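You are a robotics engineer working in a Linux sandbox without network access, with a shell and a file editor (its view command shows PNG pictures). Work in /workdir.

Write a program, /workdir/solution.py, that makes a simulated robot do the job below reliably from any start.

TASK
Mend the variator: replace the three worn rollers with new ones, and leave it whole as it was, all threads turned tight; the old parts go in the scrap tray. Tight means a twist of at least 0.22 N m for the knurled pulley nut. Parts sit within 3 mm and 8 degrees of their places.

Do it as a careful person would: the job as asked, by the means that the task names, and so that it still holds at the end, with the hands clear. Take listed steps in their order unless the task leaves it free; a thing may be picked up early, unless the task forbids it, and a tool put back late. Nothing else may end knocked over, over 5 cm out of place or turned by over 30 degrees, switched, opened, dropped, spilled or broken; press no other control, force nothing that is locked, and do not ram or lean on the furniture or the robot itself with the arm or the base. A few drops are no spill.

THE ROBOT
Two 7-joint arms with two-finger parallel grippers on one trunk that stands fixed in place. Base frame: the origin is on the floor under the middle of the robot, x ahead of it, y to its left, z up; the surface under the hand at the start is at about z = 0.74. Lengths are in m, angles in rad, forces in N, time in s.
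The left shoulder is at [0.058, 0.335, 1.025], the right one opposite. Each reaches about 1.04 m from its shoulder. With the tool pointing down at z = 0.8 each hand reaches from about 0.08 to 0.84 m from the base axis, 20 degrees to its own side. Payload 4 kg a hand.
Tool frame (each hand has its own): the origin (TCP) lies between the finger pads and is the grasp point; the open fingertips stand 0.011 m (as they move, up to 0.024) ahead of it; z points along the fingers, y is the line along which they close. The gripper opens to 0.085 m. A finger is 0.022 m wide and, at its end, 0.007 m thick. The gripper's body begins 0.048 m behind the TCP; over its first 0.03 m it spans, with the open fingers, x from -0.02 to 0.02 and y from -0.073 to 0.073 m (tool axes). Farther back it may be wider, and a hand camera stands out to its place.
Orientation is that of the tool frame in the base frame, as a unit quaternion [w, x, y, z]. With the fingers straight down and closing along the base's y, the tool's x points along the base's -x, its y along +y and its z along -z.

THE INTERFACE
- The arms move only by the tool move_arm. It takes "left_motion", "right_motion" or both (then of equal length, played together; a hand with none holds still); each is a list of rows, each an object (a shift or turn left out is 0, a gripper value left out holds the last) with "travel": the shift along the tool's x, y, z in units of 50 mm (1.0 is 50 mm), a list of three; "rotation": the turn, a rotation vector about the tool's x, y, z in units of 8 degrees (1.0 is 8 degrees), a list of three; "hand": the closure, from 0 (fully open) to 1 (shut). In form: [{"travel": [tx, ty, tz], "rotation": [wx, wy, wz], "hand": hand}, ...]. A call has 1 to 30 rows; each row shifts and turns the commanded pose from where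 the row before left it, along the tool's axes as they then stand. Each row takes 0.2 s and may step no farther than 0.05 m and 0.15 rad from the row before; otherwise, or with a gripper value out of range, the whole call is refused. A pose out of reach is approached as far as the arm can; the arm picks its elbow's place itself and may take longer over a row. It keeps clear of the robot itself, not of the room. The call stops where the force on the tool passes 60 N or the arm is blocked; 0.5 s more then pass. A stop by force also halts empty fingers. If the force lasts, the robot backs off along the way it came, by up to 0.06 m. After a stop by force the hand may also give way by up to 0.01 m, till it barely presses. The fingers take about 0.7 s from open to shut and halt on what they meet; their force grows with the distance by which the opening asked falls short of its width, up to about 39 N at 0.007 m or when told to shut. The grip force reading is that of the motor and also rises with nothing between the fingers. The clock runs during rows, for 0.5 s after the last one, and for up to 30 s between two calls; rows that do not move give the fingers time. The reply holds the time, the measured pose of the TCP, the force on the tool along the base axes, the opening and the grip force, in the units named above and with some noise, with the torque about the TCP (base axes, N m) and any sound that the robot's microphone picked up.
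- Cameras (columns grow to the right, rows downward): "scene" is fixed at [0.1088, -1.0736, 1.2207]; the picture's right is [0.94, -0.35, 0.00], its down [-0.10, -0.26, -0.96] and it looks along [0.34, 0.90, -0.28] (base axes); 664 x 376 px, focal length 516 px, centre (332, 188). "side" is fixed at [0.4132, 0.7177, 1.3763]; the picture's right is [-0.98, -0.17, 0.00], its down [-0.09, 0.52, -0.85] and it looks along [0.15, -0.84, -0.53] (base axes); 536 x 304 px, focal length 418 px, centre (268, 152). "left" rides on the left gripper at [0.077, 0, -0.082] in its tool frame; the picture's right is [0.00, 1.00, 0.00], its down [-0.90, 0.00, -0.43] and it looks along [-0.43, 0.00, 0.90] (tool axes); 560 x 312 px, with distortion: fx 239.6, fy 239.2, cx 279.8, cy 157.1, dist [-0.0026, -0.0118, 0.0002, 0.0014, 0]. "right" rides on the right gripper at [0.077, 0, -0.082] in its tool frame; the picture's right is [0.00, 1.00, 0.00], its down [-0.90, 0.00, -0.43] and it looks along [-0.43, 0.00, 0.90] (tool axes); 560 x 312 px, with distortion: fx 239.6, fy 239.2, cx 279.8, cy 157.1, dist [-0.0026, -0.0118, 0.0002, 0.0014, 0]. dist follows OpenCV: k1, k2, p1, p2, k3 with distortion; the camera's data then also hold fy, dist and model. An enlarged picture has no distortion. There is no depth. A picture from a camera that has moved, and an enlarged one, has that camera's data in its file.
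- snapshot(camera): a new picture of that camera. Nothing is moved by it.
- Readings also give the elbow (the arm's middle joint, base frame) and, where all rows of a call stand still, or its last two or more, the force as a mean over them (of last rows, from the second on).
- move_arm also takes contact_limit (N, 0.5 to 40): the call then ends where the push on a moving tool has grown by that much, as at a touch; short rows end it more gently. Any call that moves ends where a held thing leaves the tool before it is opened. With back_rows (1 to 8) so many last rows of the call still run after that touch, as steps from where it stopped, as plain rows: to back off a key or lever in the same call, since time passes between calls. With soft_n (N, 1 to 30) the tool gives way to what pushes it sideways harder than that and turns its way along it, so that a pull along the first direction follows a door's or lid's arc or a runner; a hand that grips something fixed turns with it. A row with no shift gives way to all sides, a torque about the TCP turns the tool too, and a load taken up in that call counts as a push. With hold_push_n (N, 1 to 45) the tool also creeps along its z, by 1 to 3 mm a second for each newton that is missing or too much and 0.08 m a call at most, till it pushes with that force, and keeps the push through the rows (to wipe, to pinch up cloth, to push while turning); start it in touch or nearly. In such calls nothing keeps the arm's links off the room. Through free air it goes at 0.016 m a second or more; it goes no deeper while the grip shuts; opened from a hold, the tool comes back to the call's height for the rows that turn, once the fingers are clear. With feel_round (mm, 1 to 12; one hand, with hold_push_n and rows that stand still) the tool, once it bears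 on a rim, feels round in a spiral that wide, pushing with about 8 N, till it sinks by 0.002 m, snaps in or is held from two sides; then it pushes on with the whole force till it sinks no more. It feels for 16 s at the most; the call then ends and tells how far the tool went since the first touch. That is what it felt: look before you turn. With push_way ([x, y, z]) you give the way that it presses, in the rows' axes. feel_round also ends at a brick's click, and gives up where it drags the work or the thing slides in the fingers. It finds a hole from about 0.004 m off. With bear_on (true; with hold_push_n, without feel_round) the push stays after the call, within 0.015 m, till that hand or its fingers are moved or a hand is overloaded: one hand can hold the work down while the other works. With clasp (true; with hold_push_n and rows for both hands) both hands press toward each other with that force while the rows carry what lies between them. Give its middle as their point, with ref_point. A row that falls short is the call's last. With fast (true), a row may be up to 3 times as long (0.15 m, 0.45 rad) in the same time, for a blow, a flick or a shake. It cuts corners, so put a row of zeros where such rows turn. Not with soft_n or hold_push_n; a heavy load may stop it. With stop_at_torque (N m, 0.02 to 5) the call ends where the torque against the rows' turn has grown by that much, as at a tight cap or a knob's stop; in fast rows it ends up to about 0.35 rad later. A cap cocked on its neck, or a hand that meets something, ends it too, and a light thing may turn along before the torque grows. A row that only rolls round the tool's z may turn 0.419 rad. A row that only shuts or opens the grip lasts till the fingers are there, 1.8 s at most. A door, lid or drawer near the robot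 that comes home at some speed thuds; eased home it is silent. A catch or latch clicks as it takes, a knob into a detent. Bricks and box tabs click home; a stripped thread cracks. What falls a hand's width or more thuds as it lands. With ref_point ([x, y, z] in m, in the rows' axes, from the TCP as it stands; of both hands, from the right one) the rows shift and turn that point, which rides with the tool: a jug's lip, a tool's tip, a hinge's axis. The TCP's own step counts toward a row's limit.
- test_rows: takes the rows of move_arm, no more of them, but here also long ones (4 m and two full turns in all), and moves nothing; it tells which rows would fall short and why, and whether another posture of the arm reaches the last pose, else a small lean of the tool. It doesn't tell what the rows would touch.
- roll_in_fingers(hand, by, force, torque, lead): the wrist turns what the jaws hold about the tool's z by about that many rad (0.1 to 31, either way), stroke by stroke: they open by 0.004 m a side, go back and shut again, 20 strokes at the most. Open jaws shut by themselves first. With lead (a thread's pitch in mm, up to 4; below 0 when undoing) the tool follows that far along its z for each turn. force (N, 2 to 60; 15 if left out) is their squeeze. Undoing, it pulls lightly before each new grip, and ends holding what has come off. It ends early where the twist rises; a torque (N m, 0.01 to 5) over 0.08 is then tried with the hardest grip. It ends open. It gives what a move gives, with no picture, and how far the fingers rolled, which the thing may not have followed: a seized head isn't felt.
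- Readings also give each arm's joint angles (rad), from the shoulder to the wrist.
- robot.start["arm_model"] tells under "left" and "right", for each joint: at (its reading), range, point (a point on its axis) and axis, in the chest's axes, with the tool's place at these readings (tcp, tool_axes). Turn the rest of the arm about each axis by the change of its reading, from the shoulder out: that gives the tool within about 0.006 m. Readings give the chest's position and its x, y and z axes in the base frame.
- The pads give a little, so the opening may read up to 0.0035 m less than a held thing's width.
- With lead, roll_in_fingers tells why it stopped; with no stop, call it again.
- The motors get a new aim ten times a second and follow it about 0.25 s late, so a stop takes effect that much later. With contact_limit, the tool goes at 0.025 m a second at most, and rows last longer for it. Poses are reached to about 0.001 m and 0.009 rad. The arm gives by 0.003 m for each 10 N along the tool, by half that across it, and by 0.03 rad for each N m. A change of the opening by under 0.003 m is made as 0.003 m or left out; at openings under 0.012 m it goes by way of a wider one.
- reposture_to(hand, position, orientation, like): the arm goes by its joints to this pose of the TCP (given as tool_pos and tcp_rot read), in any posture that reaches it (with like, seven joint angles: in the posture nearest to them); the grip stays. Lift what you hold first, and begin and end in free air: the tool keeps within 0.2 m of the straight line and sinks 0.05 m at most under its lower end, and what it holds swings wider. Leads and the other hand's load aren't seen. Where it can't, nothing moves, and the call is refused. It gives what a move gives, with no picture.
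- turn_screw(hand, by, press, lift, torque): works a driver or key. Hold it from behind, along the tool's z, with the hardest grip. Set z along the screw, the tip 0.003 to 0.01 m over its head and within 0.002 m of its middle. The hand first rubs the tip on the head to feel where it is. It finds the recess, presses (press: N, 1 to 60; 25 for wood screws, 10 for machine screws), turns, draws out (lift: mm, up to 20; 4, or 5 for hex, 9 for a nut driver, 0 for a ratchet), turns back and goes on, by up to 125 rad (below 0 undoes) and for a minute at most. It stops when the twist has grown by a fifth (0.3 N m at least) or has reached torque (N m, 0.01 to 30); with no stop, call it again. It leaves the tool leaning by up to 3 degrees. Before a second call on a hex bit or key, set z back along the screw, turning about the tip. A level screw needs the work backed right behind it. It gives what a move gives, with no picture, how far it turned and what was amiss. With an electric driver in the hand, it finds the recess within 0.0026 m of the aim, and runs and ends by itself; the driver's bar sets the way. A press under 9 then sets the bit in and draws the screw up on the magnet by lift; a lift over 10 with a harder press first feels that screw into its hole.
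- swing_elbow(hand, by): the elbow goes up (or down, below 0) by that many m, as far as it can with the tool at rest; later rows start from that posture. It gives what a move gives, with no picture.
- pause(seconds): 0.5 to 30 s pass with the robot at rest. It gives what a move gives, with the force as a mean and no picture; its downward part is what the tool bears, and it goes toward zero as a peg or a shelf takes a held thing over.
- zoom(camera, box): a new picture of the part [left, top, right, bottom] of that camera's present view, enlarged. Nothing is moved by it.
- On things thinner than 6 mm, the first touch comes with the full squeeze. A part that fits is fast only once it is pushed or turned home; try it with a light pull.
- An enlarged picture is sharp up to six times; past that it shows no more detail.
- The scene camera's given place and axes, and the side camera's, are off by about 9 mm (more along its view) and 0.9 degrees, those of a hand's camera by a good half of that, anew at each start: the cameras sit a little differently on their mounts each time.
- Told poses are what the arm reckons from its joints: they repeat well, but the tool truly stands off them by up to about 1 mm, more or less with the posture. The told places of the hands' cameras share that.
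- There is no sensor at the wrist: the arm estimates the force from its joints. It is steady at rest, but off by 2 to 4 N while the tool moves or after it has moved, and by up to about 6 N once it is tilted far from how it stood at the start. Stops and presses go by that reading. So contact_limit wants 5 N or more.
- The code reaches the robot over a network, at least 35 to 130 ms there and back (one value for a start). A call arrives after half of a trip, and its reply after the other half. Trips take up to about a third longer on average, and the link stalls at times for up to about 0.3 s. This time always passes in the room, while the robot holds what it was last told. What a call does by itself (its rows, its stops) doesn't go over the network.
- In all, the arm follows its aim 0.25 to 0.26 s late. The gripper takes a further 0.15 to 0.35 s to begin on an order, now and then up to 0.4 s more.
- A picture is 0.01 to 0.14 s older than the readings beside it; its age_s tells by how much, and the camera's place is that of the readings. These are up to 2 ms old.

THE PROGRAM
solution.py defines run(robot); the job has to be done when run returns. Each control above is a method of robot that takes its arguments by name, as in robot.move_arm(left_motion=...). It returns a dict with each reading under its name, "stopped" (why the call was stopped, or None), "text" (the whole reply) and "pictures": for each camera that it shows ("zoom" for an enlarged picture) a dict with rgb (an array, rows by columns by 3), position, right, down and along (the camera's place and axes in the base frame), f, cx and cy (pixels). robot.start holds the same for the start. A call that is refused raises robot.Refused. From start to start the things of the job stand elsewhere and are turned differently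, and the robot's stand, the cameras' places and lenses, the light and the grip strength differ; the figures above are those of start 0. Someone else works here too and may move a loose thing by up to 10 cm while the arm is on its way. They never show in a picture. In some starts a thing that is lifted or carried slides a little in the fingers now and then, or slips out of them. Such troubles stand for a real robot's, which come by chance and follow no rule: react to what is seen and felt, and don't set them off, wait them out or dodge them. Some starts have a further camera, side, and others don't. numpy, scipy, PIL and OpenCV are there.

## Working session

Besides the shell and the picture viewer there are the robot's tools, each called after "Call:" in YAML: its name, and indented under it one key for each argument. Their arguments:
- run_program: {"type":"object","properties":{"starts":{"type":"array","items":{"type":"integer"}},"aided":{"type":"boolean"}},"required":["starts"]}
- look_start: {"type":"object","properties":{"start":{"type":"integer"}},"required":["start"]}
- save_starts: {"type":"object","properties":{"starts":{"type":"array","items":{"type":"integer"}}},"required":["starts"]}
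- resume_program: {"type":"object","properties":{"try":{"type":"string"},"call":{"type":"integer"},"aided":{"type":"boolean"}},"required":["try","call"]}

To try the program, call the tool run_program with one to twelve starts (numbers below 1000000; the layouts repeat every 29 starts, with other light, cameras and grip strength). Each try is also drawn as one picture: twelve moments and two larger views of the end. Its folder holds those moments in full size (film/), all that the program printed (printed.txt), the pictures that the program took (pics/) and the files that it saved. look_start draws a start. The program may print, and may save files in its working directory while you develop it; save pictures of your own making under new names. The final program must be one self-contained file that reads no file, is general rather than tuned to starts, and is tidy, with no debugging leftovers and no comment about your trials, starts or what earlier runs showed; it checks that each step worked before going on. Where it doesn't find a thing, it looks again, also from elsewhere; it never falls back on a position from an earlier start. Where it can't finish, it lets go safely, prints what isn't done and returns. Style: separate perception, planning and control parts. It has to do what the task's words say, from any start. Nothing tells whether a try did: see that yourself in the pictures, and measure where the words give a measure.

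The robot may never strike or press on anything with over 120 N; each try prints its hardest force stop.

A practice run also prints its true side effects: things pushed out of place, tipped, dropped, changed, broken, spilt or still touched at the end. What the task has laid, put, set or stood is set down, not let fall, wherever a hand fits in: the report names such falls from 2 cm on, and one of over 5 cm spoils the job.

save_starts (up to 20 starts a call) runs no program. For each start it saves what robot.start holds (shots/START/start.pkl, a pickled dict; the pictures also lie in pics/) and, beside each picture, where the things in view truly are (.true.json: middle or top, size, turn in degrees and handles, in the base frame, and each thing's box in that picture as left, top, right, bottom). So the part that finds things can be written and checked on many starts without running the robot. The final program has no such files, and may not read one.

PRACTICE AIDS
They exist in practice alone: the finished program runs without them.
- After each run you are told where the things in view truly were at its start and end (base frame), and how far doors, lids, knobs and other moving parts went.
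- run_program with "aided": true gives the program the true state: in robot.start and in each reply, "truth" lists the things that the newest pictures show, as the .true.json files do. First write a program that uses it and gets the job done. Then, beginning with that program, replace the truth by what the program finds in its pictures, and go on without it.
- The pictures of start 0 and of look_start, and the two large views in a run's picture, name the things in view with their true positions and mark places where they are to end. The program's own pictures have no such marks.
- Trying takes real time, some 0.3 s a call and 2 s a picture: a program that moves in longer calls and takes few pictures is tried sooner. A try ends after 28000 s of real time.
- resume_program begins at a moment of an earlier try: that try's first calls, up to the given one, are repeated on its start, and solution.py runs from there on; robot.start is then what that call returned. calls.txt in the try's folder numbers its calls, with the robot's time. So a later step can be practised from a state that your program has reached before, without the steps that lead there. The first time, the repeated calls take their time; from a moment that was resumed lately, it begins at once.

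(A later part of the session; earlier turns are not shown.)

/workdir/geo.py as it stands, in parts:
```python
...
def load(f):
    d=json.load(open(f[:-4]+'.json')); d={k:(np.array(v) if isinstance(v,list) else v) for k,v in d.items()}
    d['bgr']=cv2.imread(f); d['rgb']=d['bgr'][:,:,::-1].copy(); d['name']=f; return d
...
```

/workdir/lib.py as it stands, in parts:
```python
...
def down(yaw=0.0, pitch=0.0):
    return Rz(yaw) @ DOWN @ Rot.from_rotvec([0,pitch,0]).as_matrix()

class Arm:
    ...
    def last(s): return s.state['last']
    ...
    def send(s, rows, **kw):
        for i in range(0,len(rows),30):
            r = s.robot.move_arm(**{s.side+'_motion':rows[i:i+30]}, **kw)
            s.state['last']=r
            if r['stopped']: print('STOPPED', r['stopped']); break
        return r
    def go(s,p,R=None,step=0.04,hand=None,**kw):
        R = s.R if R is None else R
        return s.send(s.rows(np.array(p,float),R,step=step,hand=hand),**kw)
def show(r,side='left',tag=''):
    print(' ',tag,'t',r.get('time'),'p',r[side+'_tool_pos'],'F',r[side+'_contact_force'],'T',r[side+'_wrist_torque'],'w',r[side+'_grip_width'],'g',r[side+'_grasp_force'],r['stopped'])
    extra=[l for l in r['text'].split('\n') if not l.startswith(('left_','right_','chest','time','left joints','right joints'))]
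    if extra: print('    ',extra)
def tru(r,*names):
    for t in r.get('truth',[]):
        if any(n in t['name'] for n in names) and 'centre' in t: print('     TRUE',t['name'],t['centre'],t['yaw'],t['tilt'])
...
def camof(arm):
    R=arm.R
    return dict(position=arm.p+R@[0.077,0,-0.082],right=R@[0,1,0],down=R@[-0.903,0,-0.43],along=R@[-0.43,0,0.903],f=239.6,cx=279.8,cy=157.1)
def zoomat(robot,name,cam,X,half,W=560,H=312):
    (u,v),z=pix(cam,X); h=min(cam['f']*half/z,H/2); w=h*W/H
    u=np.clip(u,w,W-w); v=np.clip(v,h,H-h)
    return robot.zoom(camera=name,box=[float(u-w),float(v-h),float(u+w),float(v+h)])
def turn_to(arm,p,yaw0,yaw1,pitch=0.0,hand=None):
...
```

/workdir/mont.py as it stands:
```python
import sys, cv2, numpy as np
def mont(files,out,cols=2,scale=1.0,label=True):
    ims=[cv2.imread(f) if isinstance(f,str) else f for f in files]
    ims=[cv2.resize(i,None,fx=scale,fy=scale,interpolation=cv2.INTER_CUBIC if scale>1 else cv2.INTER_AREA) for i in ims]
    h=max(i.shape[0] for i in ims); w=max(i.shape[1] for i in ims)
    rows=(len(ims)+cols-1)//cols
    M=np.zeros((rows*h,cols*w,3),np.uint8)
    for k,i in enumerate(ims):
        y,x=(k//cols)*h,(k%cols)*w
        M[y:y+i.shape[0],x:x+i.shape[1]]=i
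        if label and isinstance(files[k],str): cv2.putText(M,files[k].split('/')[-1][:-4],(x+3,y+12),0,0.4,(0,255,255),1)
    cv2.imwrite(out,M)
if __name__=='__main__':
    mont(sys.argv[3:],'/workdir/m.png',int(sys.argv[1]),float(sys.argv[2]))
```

View /workdir/m.png

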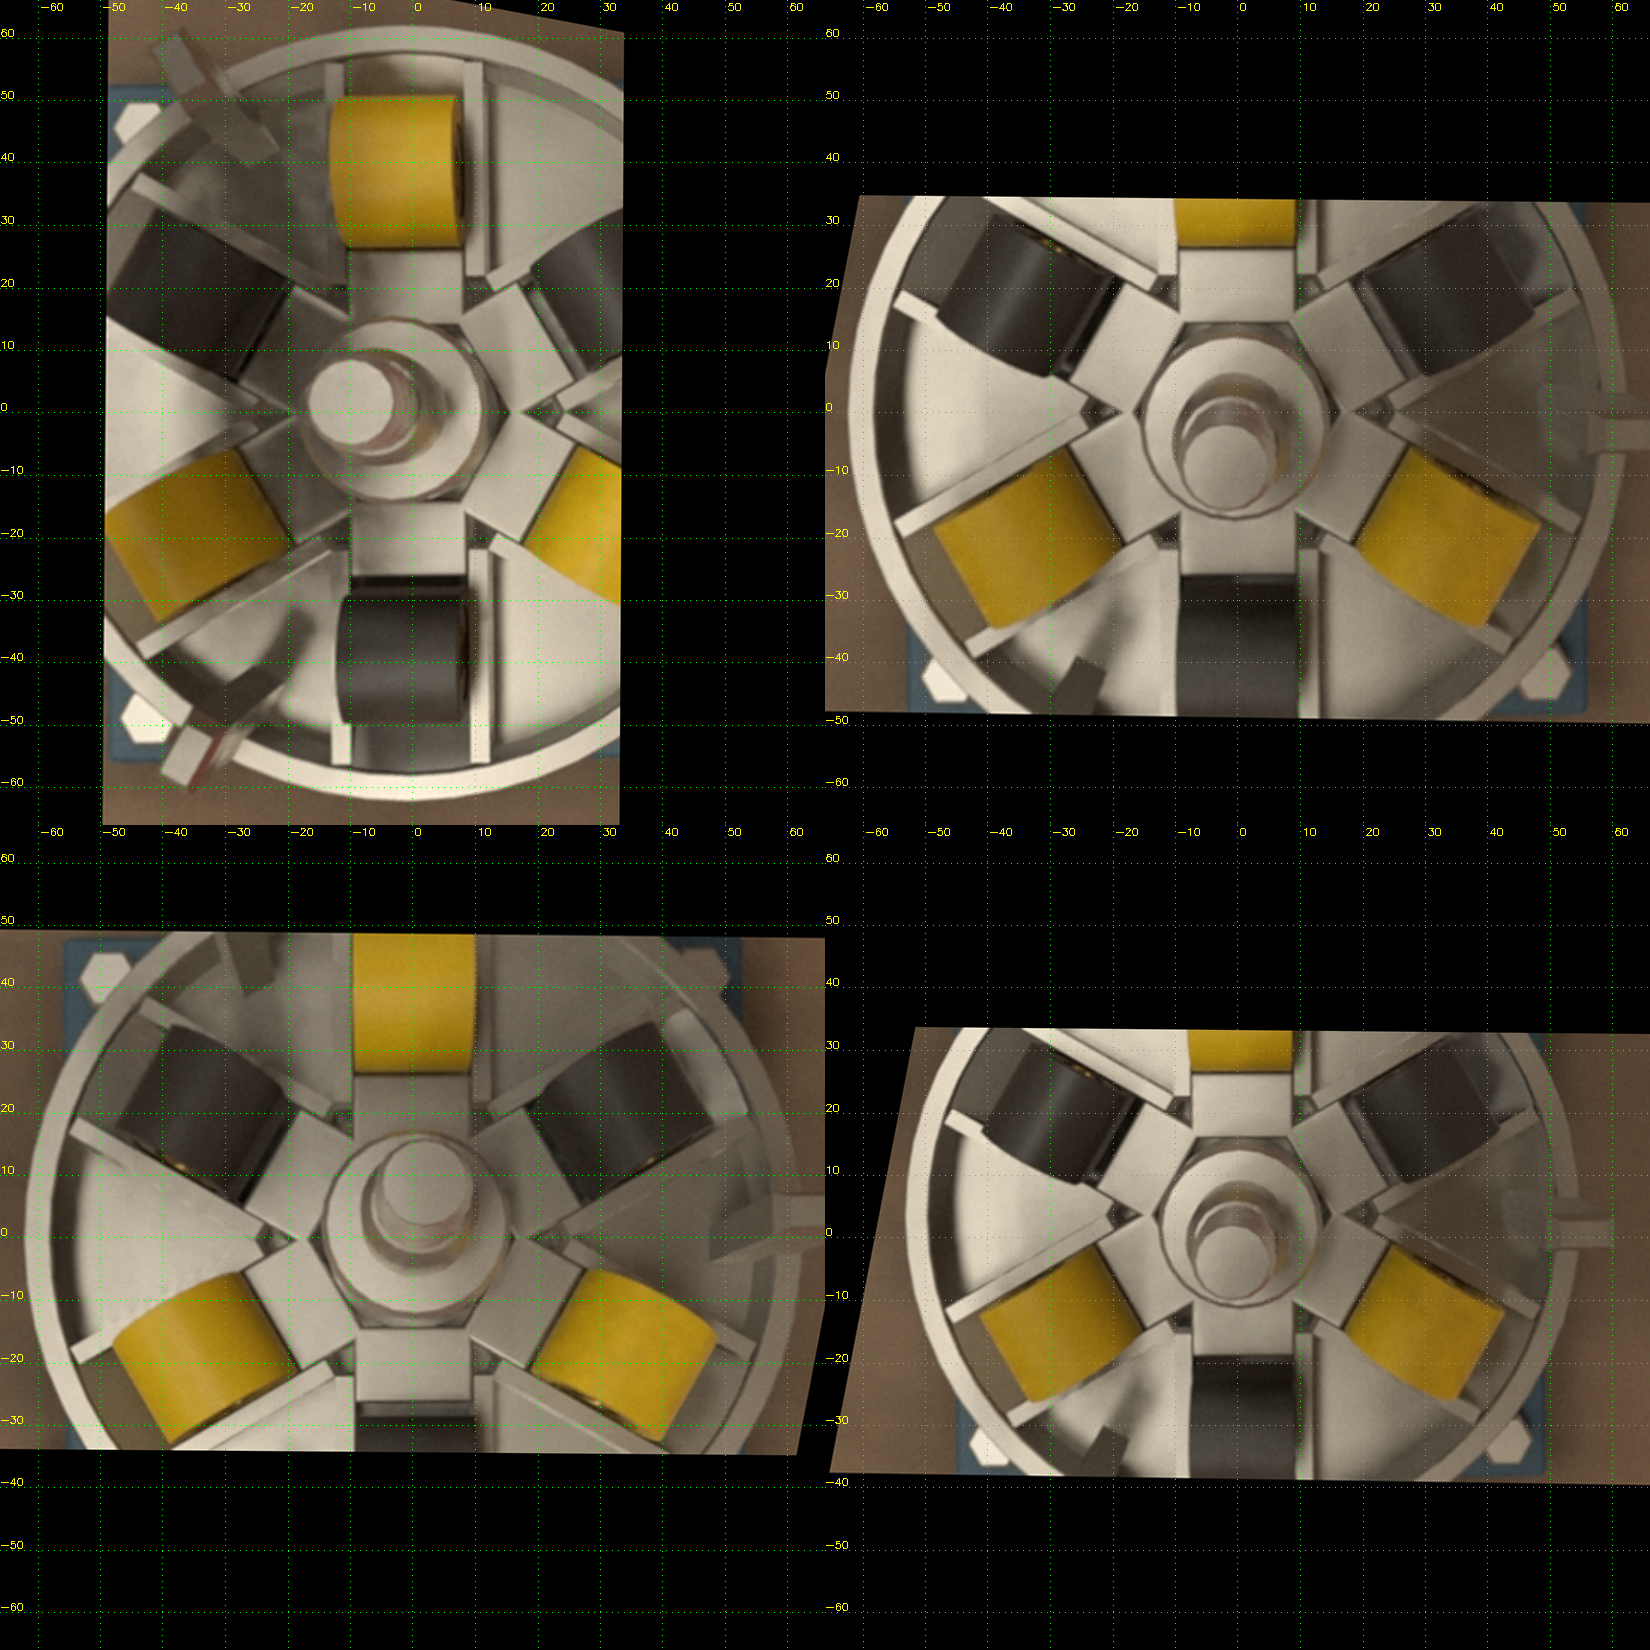

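```bash
cd /workdir
python3 - <<'EOF'
import pickle, cv2, numpy as np
from mont import mont
ims=[]
for s in (1,2,3,6,10,11,12,14,19,22,23,24,25,27,28):
    d=pickle.load(open(f'shots/{s}/start.pkl','rb'))
    im=d['pictures']['right']['rgb'][:,:,::-1].copy(); cv2.putText(im,str(s),(5,20),0,0.7,(0,255,255),2); ims.append(im)
mont(ims,'m.png',3,1.0)
EOF
```

```text
(no output)
```

View /workdir/m.png

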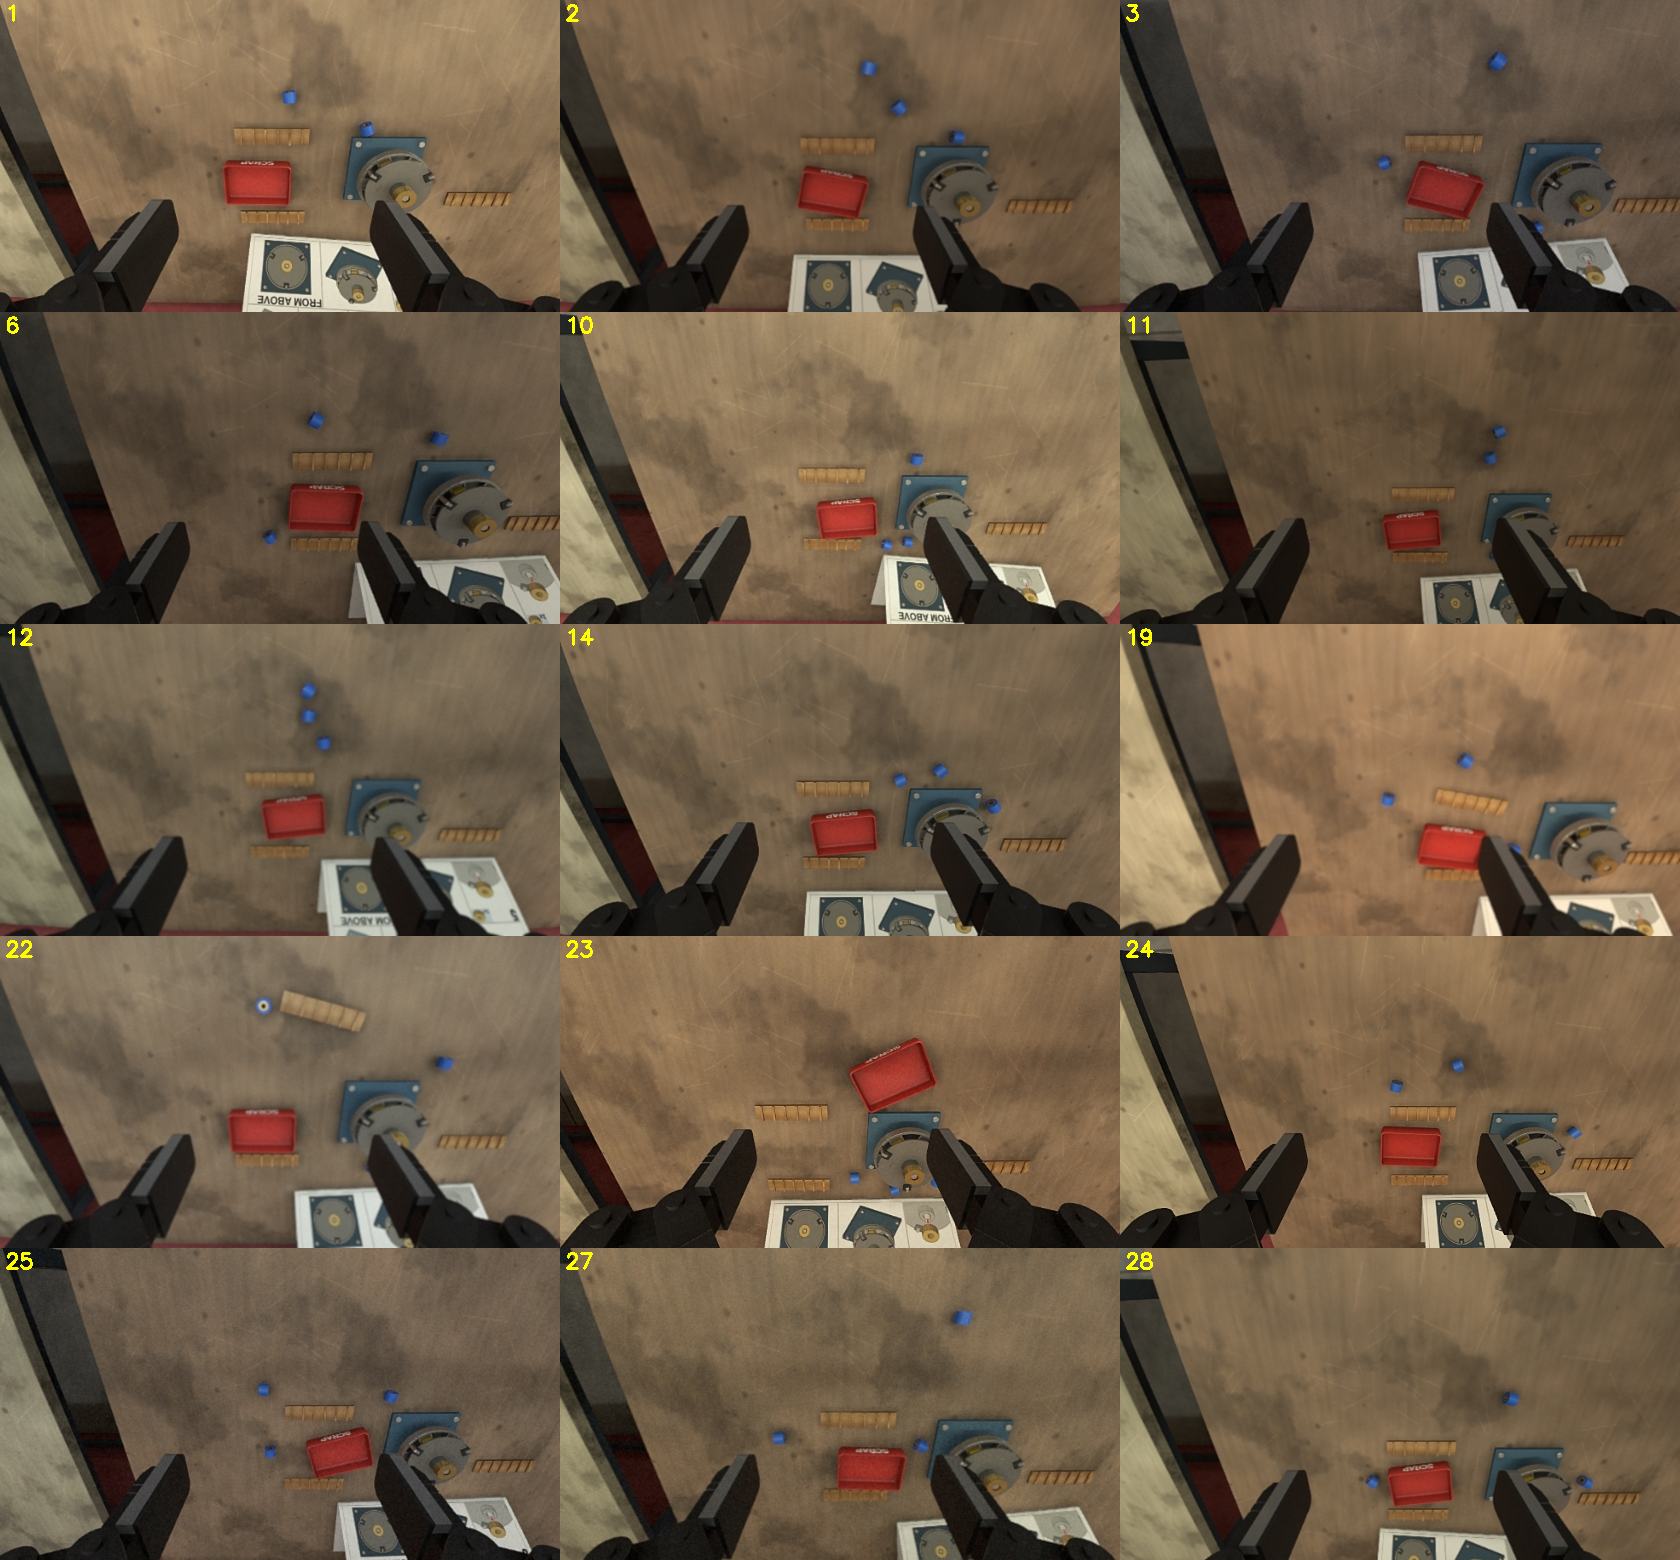

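```bash
cd /workdir
sed -n 49,56p runs/007_start0/calls.txt; cat > e1.py <<'EOF'
def run(robot):
    st={'last':robot.start}
    L=Arm(robot,'left',st); Rr=Arm(robot,'right',st)
    st['last']=robot.pause(seconds=0.5)
    def pr(tag,r=None):
        r=L.last; print(tag,r['time'],r['left_tool_pos'],r['left_tcp_rot'],r['left_contact_force'],r['left_wrist_torque'],r['left_grip_width'],r['stopped'] and r['stopped'][:30])
    r=robot.swing_elbow(hand='left',by=0.3); st['last']=r; print(r['left_joint angles'],r['left_elbow'],r['time']); show(r)
    C=np.array([0.6605,0.06,0])
    u=np.array([0,-1.,0]); R=down(np.radians(270))
    p=C+u*0.036+[0,0,0.86]
    L.go(p,R,hand=1-0.023/0.085); pr('go')
    for i in range(2): L.send([{}]); pr('zero')
    for i in range(3): L.go(p,R); pr('corr')
    for i in range(4): L.send([{'travel':[0.0003/0.05,0,0]}]); pr('+x.3')
    for i in range(4): L.send([{'travel':[-0.0003/0.05,0,0]}]); pr('-x.3')
    for i in range(4): L.send([{'travel':[0,0.0003/0.05,0]}]); pr('+y.3')
    for i in range(4): L.send([{'travel':[0,-0.0003/0.05,0]}]); pr('-y.3')
    zoomat(robot,'left',camof(L),C+u*0.038+[0,0,0.81],0.04)
    L.send([{'travel':[0,0,0.025/0.05]}]); pr('down')
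    L.send([{'travel':[0,0,0.002/0.05]}]*10,contact_limit=6); pr('touch')
    L.send([{}]*3); pr('zero')
    L.send([{'travel':[0,0,0.002/0.05]}]); pr('push2')
    L.send([{}]*3); pr('zero')
    L.send([{'travel':[0,0,-0.004/0.05]}]); pr('up4')
    zoomat(robot,'left',camof(L),C+u*0.038+[0,0,0.81],0.04)
    robot.zoom(camera='scene',box=[345,180,415,225])
    L.send([{'hand':1}]); pr('shut')
    L.send([{'travel':[0,0,-0.01/0.05]}]*4); pr('lift')
    tru(zoomat(robot,'left',camof(L),L.p-[0,0,0.02],0.03),'worn')
    L.send([{'travel':[0,0,0.025/0.05]}]); pr('down')
    L.send([{'travel':[0,0,0.002/0.05]}]*10,contact_limit=6); pr('touch')
    L.send([{'hand':1-0.023/0.085}]); pr('open')
    L.send([{'travel':[0,0,-0.01/0.05]}]*4); pr('lift')
    tru(zoomat(robot,'left',camof(L),C+u*0.038+[0,0,0.81],0.04),'worn')
EOF
cat lib.py e1.py > solution.py
```

```text
49 301.8 s pause
50 301.9 s test_rows
51 305.3 s move_arm
52 305.3 s zoom
53 305.4 s zoom
54 306.4 s move_arm
55 306.4 s zoom
56 306.5 s zoom
```

Call:
resume_program:
  try: "007_start0"
  call: 51
  aided: true

```text
start 0: the program ran to its end; ended at 343 s after 41 calls; force stops 0; side effects: none; picture: runs/008_start0/film.png
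truly, at the start (base frame, m): blue roller middle [0.551, 0.081, 0.751], turned 71.0 degrees; blue roller middle [0.798, -0.014, 0.751], turned 172.0 degrees; yellow roller middle [0.66, 0.098, 0.801], turned 90.0 degrees; blue roller middle [0.418, -0.157, 0.751], turned -13.0 degrees; yellow roller middle [0.627, 0.041, 0.801], turned -150.0 degrees; ramp plate middle [0.661, 0.06, 0.822], turned -90.0 degrees; knurled pulley nut middle [0.66, 0.06, 0.838], turned -90.0 degrees; worn roller middle [0.66, 0.022, 0.801], turned -90.0 degrees; worn roller middle [0.627, 0.079, 0.801], turned 150.0 degrees; scrap tray top [0.696, -0.126, 0.744], turned -94.0 degrees; roller cradle middle [0.59, -0.16, 0.745], turned -90.0 degrees; roller cradle middle [0.73, 0.28, 0.745], turned -90.0 degrees; scrap tray middle [0.696, -0.126, 0.754], turned -94.0 degrees; roller cradle middle [0.78, -0.16, 0.745], turned -90.0 degrees
truly, at the end (base frame, m): blue roller middle [0.551, 0.081, 0.751], turned 71.0 degrees; yellow roller middle [0.693, 0.041, 0.801], turned -30.0 degrees; blue roller middle [0.798, -0.014, 0.751], turned 172.0 degrees; yellow roller middle [0.66, 0.098, 0.801], turned 90.0 degrees; blue roller middle [0.418, -0.157, 0.751], turned -13.0 degrees; yellow roller middle [0.627, 0.041, 0.801], turned -150.0 degrees; ramp plate middle [0.627, 0.23, 0.748], turned -112.0 degrees; knurled pulley nut middle [0.501, 0.219, 0.747], turned 66.0 degrees; worn roller middle [0.661, 0.022, 0.801], turned -90.0 degrees; worn roller middle [0.693, 0.079, 0.801], turned 30.0 degrees; worn roller middle [0.627, 0.079, 0.801], turned 150.0 degrees; scrap tray top [0.696, -0.126, 0.744], turned -94.0 degrees; scrap tray middle [0.696, -0.126, 0.754], turned -94.0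 degrees; roller cradle middle [0.59, -0.16, 0.745], turned -90.0 degrees; roller cradle middle [0.78, -0.16, 0.745], turned -90.0 degrees; leaflet middle [0.937, 0.047, 0.873], turned -86.0 degrees
, 0.0243, 0.8599] [0.002, 0.708, 0.707, 0.001] [0.3, -1.3, 0.2] [0.19, 0.0, 0.08] 0.0228 None
-y.3 325.8 [0.6611, 0.0242, 0.8599] [0.002, 0.708, 0.707, 0.001] [0.3, -1.4, 0.1] [0.2, 0.0, 0.08] 0.0228 None
-y.3 326.5 [0.6611, 0.0243, 0.8599] [0.002, 0.708, 0.707, 0.001] [0.4, -1.3, 0.1] [0.2, 0.01, 0.1] 0.0228 None
-y.3 327.3 [0.6598, 0.024, 0.8599] [0.002, 0.708, 0.707, 0.001] [-0.3, -0.6, -0.3] [0.13, -0.03, 0.02] 0.0228 None
down 328.3 [0.6599, 0.0237, 0.8347] [0.002, 0.708, 0.707, 0.001] [-0.7, -0.3, -0.2] [0.05, -0.06, 0.05] 0.0228 None
STOPPED stopped in row 10 (left hand): the force on the tool changed by as much as was asked; the commanded pose now lies on the row's line, as far along as the tool got
touch 330.8 [0.6603, 0.0239, 0.8225] [0.001, 0.708, 0.707, 0.001] [-0.3, 0.0, 1.5] [0.0, 0.06, 0.12] 0.0232 stopped in row 10 (left hand):
zero 331.9 [0.6605, 0.0238, 0.8226] [0.002, 0.708, 0.707, 0.001] [0.1, -0.2, 0.7] [0.01, 0.04, 0.1] 0.0228 None
push2 332.7 [0.6606, 0.0238, 0.8226] [0.002, 0.708, 0.707, 0.001] [-0.5, 0.1, 3.3] [0.05, 0.08, 0.1] 0.0232 None
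zero 333.9 [0.6606, 0.0238, 0.8226] [0.002, 0.708, 0.707, 0.001] [-0.4, 0.2, 3.6] [0.05, 0.08, 0.11] 0.0232 None
up4 334.6 [0.6608, 0.0236, 0.8247] [0.002, 0.708, 0.707, 0.001] [-0.2, -0.1, 0.4] [0.01, -0.02, -0.01] 0.0228 None
shut 335.9 [0.6604, 0.0235, 0.8247] [0.002, 0.708, 0.707, 0.001] [-2.0, -0.8, 0.3] [0.07, -0.07, 0.02] 0.018 None
lift 337.3 [0.6602, 0.0247, 0.8647] [0.002, 0.707, 0.707, 0.001] [0.0, -1.5, -0.1] [0.17, -0.01, 0.02] 0.018 None
     TRUE worn roller [0.661, 0.023, 0.841] -90.0 1
     TRUE worn roller [0.693, 0.079, 0.801] 30.0 0
     TRUE worn roller [0.627, 0.079, 0.801] 150.0 0
down 338.1 [0.6603, 0.0239, 0.8402] [0.004, 0.708, 0.707, 0.001] [1.0, -0.9, -0.6] [0.07, 0.03, 0.02] 0.018 None
STOPPED stopped in row 10 (left hand): the force on the tool changed by as much as was asked; the commanded pose now lies on the row's line, as far along as the tool got
touch 340.8 [0.6603, 0.0235, 0.8247] [0.002, 0.708, 0.707, 0.001] [-1.3, -0.3, 0.7] [0.02, -0.03, 0.07] 0.018 stopped in row 10 (left hand):
open 341.9 [0.6603, 0.0236, 0.8247] [0.002, 0.708, 0.707, 0.001] [-1.2, -0.3, 0.4] [0.01, -0.05, 0.06] 0.0228 None
lift 343.3 [0.6602, 0.0242, 0.8645] [0.003, 0.707, 0.707, 0.002] [0.4, -1.3, 0.1] [0.18, 0.07, -0.11] 0.0228 None
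     TRUE worn roller [0.661, 0.022, 0.801] -90.0 0
     TRUE worn roller [0.693, 0.079, 0.801] 30.0 0
     TRUE worn roller [0.627, 0.079, 0.801] 150.0 0
```

```bash
cd /workdir; head -25 runs/008_start0/printed.txt | cut -c1-140; P=runs/008_start0/pics; python3 mont.py 2 1.0 $(ls $P/*.png | tail -5 | head -4)
```

```text
[0.559, 1.0, 0.41, 0.81, -0.353, 1.386, -1.833] [0.3641, 0.1469, 1.25] 309.5
   t 309.5 p [0.6604, 0.0604, 0.88] F [-0.5, -0.3, 0.3] T [0.07, -0.07, -0.07] w 0.0852 g 0.0 None
     ['left hand out of reach, approached as far as the arm can: row 1']
go 311.1 [0.6598, 0.0233, 0.86] [-0.002, 0.708, 0.707, -0.001] [-0.3, -0.8, -0.1] [0.04, -0.05, 0.01] 0.0228 None
zero 311.8 [0.6599, 0.0233, 0.8602] [-0.001, 0.708, 0.707, 0.0] [-0.2, -0.6, -0.1] [0.01, -0.04, 0.01] 0.0228 None
zero 312.6 [0.6599, 0.0233, 0.86] [-0.002, 0.708, 0.707, -0.001] [-0.3, -0.8, -0.1] [0.05, -0.05, 0.02] 0.0228 None
corr 313.4 [0.6602, 0.0246, 0.8598] [-0.002, 0.708, 0.707, -0.001] [0.9, -1.2, -0.2] [0.12, 0.12, 0.02] 0.0228 None
corr 314.1 [0.661, 0.024, 0.8597] [0.002, 0.708, 0.707, 0.001] [1.2, -1.5, 1.0] [0.15, 0.17, 0.04] 0.0228 None
corr 314.9 [0.661, 0.0242, 0.8597] [0.002, 0.708, 0.707, 0.001] [1.2, -1.2, 1.1] [0.11, 0.17, 0.02] 0.0228 None
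+x.3 315.6 [0.6598, 0.0245, 0.8601] [0.002, 0.708, 0.707, 0.001] [0.7, -0.4, 0.7] [0.02, 0.08, 0.06] 0.0228 None
+x.3 316.4 [0.66, 0.0245, 0.8602] [0.002, 0.708, 0.707, 0.001] [0.9, -0.6, 0.4] [0.04, 0.11, 0.05] 0.0228 None
+x.3 317.2 [0.66, 0.0246, 0.8601] [0.002, 0.708, 0.707, 0.001] [0.9, -0.4, 0.5] [0.03, 0.11, 0.05] 0.0228 None
+x.3 318.1 [0.6601, 0.0247, 0.8601] [0.002, 0.708, 0.707, 0.001] [1.0, -0.1, 0.4] [-0.05, 0.1, 0.04] 0.0228 None
-x.3 318.9 [0.66, 0.0246, 0.8602] [0.002, 0.708, 0.707, 0.001] [0.7, -0.1, -0.7] [-0.05, 0.09, 0.08] 0.0228 None
-x.3 319.6 [0.66, 0.0248, 0.86] [0.002, 0.708, 0.707, 0.001] [0.6, 0.0, -0.6] [-0.05, 0.08, 0.07] 0.0228 None
-x.3 320.4 [0.66, 0.0247, 0.8601] [0.002, 0.708, 0.707, 0.001] [0.5, -0.1, -0.5] [-0.03, 0.07, 0.06] 0.0228 None
-x.3 321.2 [0.66, 0.0235, 0.8599] [0.002, 0.708, 0.707, 0.001] [0.8, 0.0, -1.0] [-0.03, 0.07, 0.1] 0.0228 None
+y.3 321.9 [0.6608, 0.0233, 0.8599] [0.002, 0.708, 0.707, 0.001] [0.4, -0.3, 0.9] [0.01, 0.05, 0.08] 0.0228 None
+y.3 322.7 [0.6606, 0.0232, 0.8599] [0.002, 0.708, 0.707, 0.001] [0.2, -0.3, 1.0] [0.02, 0.03, 0.08] 0.0228 None
+y.3 323.4 [0.6612, 0.0244, 0.8598] [0.002, 0.708, 0.707, 0.001] [0.4, -1.4, 0.1] [0.19, 0.0, 0.09] 0.0228 None
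+y.3 324.2 [0.6611, 0.0242, 0.86] [0.002, 0.708, 0.707, 0.001] [0.5, -1.3, 0.0] [0.19, 0.04, 0.08] 0.0228 None
-y.3 325.0 [0.6611, 0.0243, 0.8599] [0.002, 0.708, 0.707, 0.001] [0.3, -1.3, 0.2] [0.19, 0.0, 0.08] 0.0228 None
-y.3 325.8 [0.6611, 0.0242, 0.8599] [0.002, 0.708, 0.707, 0.001] [0.3, -1.4, 0.1] [0.2, 0.0, 0.08] 0.0228 None
-y.3 326.5 [0.6611, 0.0243, 0.8599] [0.002, 0.708, 0.707, 0.001] [0.4, -1.3, 0.1] [0.2, 0.01, 0.1] 0.0228 None
-y.3 327.3 [0.6598, 0.024, 0.8599] [0.002, 0.708, 0.707, 0.001] [-0.3, -0.6, -0.3] [0.13, -0.03, 0.02] 0.0228 None
```

View /workdir/m.png

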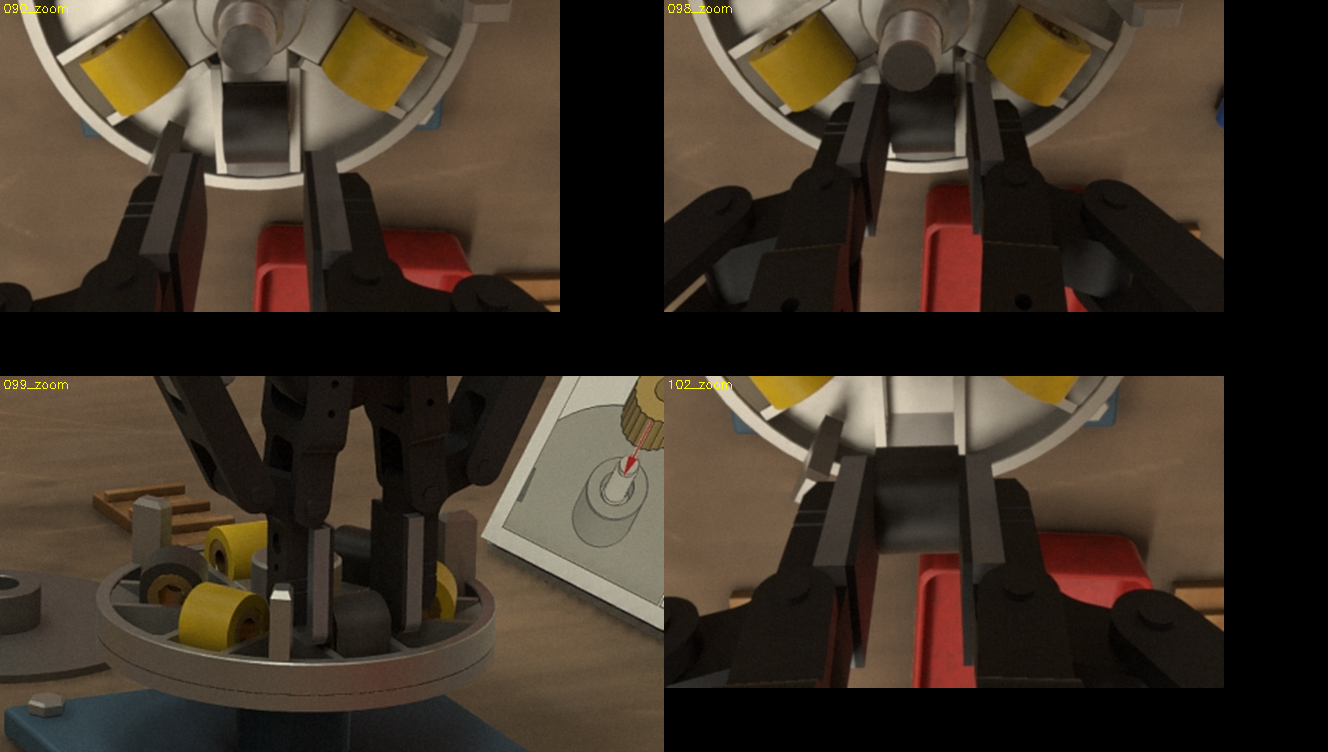

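```bash
cd /workdir
tail -2 runs/008_start0/calls.txt; cat > e1.py <<'EOF'
def run(robot):
    st={'last':robot.start}
    L=Arm(robot,'left',st); Rr=Arm(robot,'right',st)
    st['last']=robot.pause(seconds=0.5)
    def pr(tag,r=None):
        r=L.last; print(tag,r['time'],r['left_tool_pos'],r['left_contact_force'],r['left_wrist_torque'],r['left_grip_width'],r['left_joint angles'][6],r['stopped'] and r['stopped'][:60])
    C=np.array([0.6605,0.06,0]); Pp=np.array([0.6275,0.23,0]); N=np.array([0.5015,0.219,0])
    L.go(L.p+[0,0,0.03])
    y=np.radians(270)
    for yaw in (250,158):
        yaw=np.radians(yaw); R=down(yaw)
        turn_to(L,Pp+[0,0,0.85]-R[:,0]*0.04,y,yaw,hand=0); y=yaw
        zoomat(robot,'left',camof(L),Pp+[0,0,0.745],0.07)
    L.go(Pp+[0,0,0.80],R,hand=0.5); L.go(Pp+[0,0,0.769],R); L.go(Pp+[0,0,0.769],R); pr('at')
    L.send([{'hand':1}]); pr('shut')
    L.go(Pp+[0,0,0.88],R); pr('lift')
    tru(zoomat(robot,'left',camof(L),L.p-[0,0,0.025],0.06),'plate')
    R=down(np.pi)
    L.go(C+[0,0,0.88],R); L.go(C+[0,0,0.875],R); pr('over')
    tru(zoomat(robot,'left',camof(L),L.p-[0,0,0.025],0.06),'plate')
    L.send([{'travel':[0,0,0.003/0.05]}]*13,contact_limit=6); pr('touch')
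    tru(robot.zoom(camera='scene',box=[345,175,415,225]),'plate')
    if L.p[2]>0.846:
        L.send([{}]*5,hold_push_n=8,feel_round=3); show(L.last)
        tru(robot.zoom(camera='scene',box=[345,175,415,225]),'plate')
    L.send([{'hand':0.5}]); L.go(C+[0,0,0.89],R,hand=0.2)
    tru(zoomat(robot,'left',camof(L),C+[0,0,0.82],0.07),'plate')
    L.go(N+[0,0,0.89],R)
    L.go(N+[0,0,0.83]-R[:,0]*0.04,R)
    zoomat(robot,'left',camof(L),N+[0,0,0.75],0.03)
    L.go(N+[0,0,0.80],R,hand=0.45); L.go(N+[0,0,0.766],R); L.go(N+[0,0,0.766],R); pr('at')
    L.send([{'hand':1}]); pr('shut')
    L.go(N+[0,0,0.88],R); pr('lift')
    tru(zoomat(robot,'left',camof(L),L.p-[0,0,0.019],0.025),'nut')
    L.go(C+[0,0,0.88],R); L.go(C+[0,0,0.875],R); pr('over')
    tru(zoomat(robot,'left',camof(L),L.p-[0,0,0.019],0.025),'nut')
    L.send([{'travel':[0,0,0.002/0.05]}]*10,contact_limit=6); pr('touch')
    tru(robot.zoom(camera='scene',box=[355,175,400,205]),'nut')
    L.send([{'rotation':[0,0,-2.5]}]*7,hold_push_n=5); pr('back')
    tru(robot.zoom(camera='scene',box=[355,175,400,205]),'nut')
    for i in range(4):
        L.send([{'rotation':[0,0,2.4]}]*4,hold_push_n=5); pr('fwd')
        tru(robot.zoom(camera='scene',box=[355,175,400,205]),'nut')
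EOF
cat lib.py e1.py > solution.py
```

```text
91 343.3 s move_arm
92 343.3 s zoom
```

Call:
resume_program:
  try: "008_start0"
  call: 91
  aided: true

```text
start 0: the program ran to its end; ended at 395 s after 44 calls; force stops 0; side effects: variator nut is still touched; picture: runs/009_start0/film.png
truly, at the start (base frame, m): blue roller middle [0.551, 0.081, 0.751], turned 71.0 degrees; blue roller middle [0.798, -0.014, 0.751], turned 172.0 degrees; yellow roller middle [0.66, 0.098, 0.801], turned 90.0 degrees; blue roller middle [0.418, -0.157, 0.751], turned -13.0 degrees; yellow roller middle [0.627, 0.041, 0.801], turned -150.0 degrees; ramp plate middle [0.661, 0.06, 0.822], turned -90.0 degrees; knurled pulley nut middle [0.66, 0.06, 0.838], turned -90.0 degrees; worn roller middle [0.66, 0.022, 0.801], turned -90.0 degrees; worn roller middle [0.627, 0.079, 0.801], turned 150.0 degrees; scrap tray top [0.696, -0.126, 0.744], turned -94.0 degrees; roller cradle middle [0.59, -0.16, 0.745], turned -90.0 degrees; roller cradle middle [0.73, 0.28, 0.745], turned -90.0 degrees; scrap tray middle [0.696, -0.126, 0.754], turned -94.0 degrees; roller cradle middle [0.78, -0.16, 0.745], turned -90.0 degrees
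truly, at the end (base frame, m): blue roller middle [0.551, 0.081, 0.751], turned 71.0 degrees; yellow roller middle [0.693, 0.041, 0.801], turned -30.0 degrees; blue roller middle [0.798, -0.014, 0.751], turned 172.0 degrees; yellow roller middle [0.66, 0.098, 0.801], turned 90.0 degrees; blue roller middle [0.418, -0.157, 0.751], turned -13.0 degrees; yellow roller middle [0.627, 0.041, 0.801], turned -150.0 degrees; ramp plate middle [0.661, 0.06, 0.822], turned -90.0 degrees; knurled pulley nut middle [0.66, 0.06, 0.845], turned -100.0 degrees; worn roller middle [0.661, 0.022, 0.801], turned -90.0 degrees; worn roller middle [0.693, 0.079, 0.801], turned 30.0 degrees; worn roller middle [0.627, 0.079, 0.801], turned 150.0 degrees; scrap tray top [0.696, -0.126, 0.744], turned -94.0 degrees; scrap tray middle [0.696, -0.126, 0.754], turned -94.0 degrees; roller cradle middle [0.59, -0.16, 0.745], turned -90.0 degrees; roller cradle middle [0.73, 0.28, 0.745], turned -90.0 degrees; leaflet middle [0.937, 0.047, 0.873], turned -86.0 degrees
at 354.3 [0.6271, 0.2301, 0.7683] [0.6, -2.5, 0.9] [0.29, 0.18, 0.05] 0.0432 0.152 None
shut 356.0 [0.6273, 0.2302, 0.7685] [1.5, -1.3, 0.4] [0.06, 0.19, 0.09] 0.032 0.15 None
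lift 357.5 [0.6274, 0.2298, 0.8798] [0.2, -0.6, -1.9] [0.0, -0.01, -0.06] 0.032 0.161 None
     TRUE ramp plate [0.628, 0.23, 0.86] -112.0 0
over 360.0 [0.6605, 0.0598, 0.8753] [-0.4, -0.9, -1.7] [0.21, 0.0, 0.03] 0.032 -0.419 None
     TRUE ramp plate [0.661, 0.06, 0.856] -90.0 0
STOPPED stopped in row 13 (left hand): the force on the tool changed by as much as was asked; the commanded pose now lies on the row's line, as far along as the tool got
touch 363.5 [0.6607, 0.0598, 0.8422] [0.0, 0.2, -1.4] [-0.05, 0.02, -0.06] 0.032 -0.419 stopped in row 13 (left hand): the force on the tool changed
     TRUE ramp plate [0.661, 0.06, 0.822] -90.0 0
     TRUE ramp plate [0.661, 0.06, 0.822] -90.0 0
at 373.6 [0.5022, 0.2196, 0.7667] [0.8, -0.3, 0.7] [-0.02, 0.11, 0.11] 0.0464 -0.246 None
shut 374.7 [0.5022, 0.2196, 0.7667] [0.6, -0.4, 0.7] [-0.01, 0.09, 0.11] 0.0312 -0.248 None
lift 376.0 [0.5013, 0.2184, 0.8808] [0.4, -1.0, -1.4] [0.11, 0.1, 0.05] 0.0312 -0.25 None
     TRUE knurled pulley nut [0.5, 0.218, 0.861] 67.0 0
over 378.6 [0.6601, 0.0592, 0.8749] [1.6, -0.8, -0.3] [0.13, 0.31, -0.04] 0.0312 -0.419 None
     TRUE knurled pulley nut [0.658, 0.059, 0.856] 67.0 0
STOPPED stopped in row 6 (left hand): the force on the tool changed by as much as was asked; the commanded pose now lies on the row's line, as far along as the tool got
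touch 380.5 [0.6596, 0.0594, 0.8693] [0.0, -1.0, 0.9] [0.21, 0.15, 0.01] 0.0312 -0.417 stopped in row 6 (left hand): the force on the tool changed 
     TRUE knurled pulley nut [0.658, 0.059, 0.85] 67.0 0
back 384.8 [0.6607, 0.0601, 0.8695] [1.5, -0.8, 3.6] [0.23, 0.18, 0.02] 0.0312 -2.674 None
     TRUE knurled pulley nut [0.663, 0.059, 0.85] -153.0 1
fwd 387.4 [0.66, 0.0592, 0.8693] [-0.3, -2.0, 2.9] [0.1, -0.03, 0.0] 0.0312 -1.438 None
     TRUE knurled pulley nut [0.659, 0.057, 0.85] 131.0 0
fwd 390.1 [0.6614, 0.0599, 0.865] [3.8, -1.1, 2.1] [0.04, 0.05, 0.09] 0.0312 -0.201 None
     TRUE knurled pulley nut [0.66, 0.06, 0.845] 54.0 0
fwd 392.7 [0.6597, 0.0583, 0.8649] [0.5, -1.3, 3.3] [0.14, 0.04, 0.11] 0.0312 1.035 None
     TRUE knurled pulley nut [0.66, 0.06, 0.845] -23.0 0
fwd 395.3 [0.658, 0.0596, 0.8644] [-3.4, -0.4, 3.7] [0.21, 0.06, 0.05] 0.0312 2.279 None
     TRUE knurled pulley nut [0.66, 0.06, 0.845] -100.0 0
```

```bash
cd /workdir
tail -2 runs/009_start0/calls.txt; cat > e1.py <<'EOF'
def run(robot):
    st={'last':robot.start}
    L=Arm(robot,'left',st); Rr=Arm(robot,'right',st)
    st['last']=robot.pause(seconds=0.5)
    def pr(tag,r=None):
        r=L.last; print(tag,r['time'],r['left_tool_pos'],r['left_contact_force'],r['left_wrist_torque'],r['left_grip_width'],r['left_joint angles'][6],r['stopped'] and r['stopped'][:60])
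    C=np.array([0.6605,0.06,0])
    L.send([{'hand':0.48}]); 
    yaw=np.arctan2(-L.R[1,0],-L.R[0,0])%(2*np.pi)
    turn_to(L,C+[0,0,0.862],yaw,np.pi); L.go(C+[0,0,0.862],down(np.pi)); pr('at')
    for i in range(4):
        r=robot.roll_in_fingers(hand='left',by=20,force=20,torque=0.35,lead=1.25); st['last']=r
        show(r,'left'); print(r['left_joint angles'])
        tru(robot.zoom(camera='scene',box=[355,175,400,205]),'nut')
        if r['stopped']: break
    L.go([0.6605,0.06,0.857]); L.send([{'hand':1}]); L.send([{}]*3); pr('grip')
    for i in range(8):
        L.send([{'rotation':[0,0,0.01/np.radians(8)]},{}]); pr('+'); print(L.last['left_tcp_rot'])
    tru(robot.zoom(camera='scene',box=[355,175,400,205]),'nut')
    for i in range(18):
        L.send([{'rotation':[0,0,-0.01/np.radians(8)]},{}]); print('-',L.last['left_wrist_torque'][2],L.last['left_joint angles'][6])
    tru(robot.zoom(camera='scene',box=[355,175,400,205]),'nut')
EOF
cat lib.py e1.py > solution.py
```

```text
134 395.3 s move_arm
135 395.4 s zoom
```

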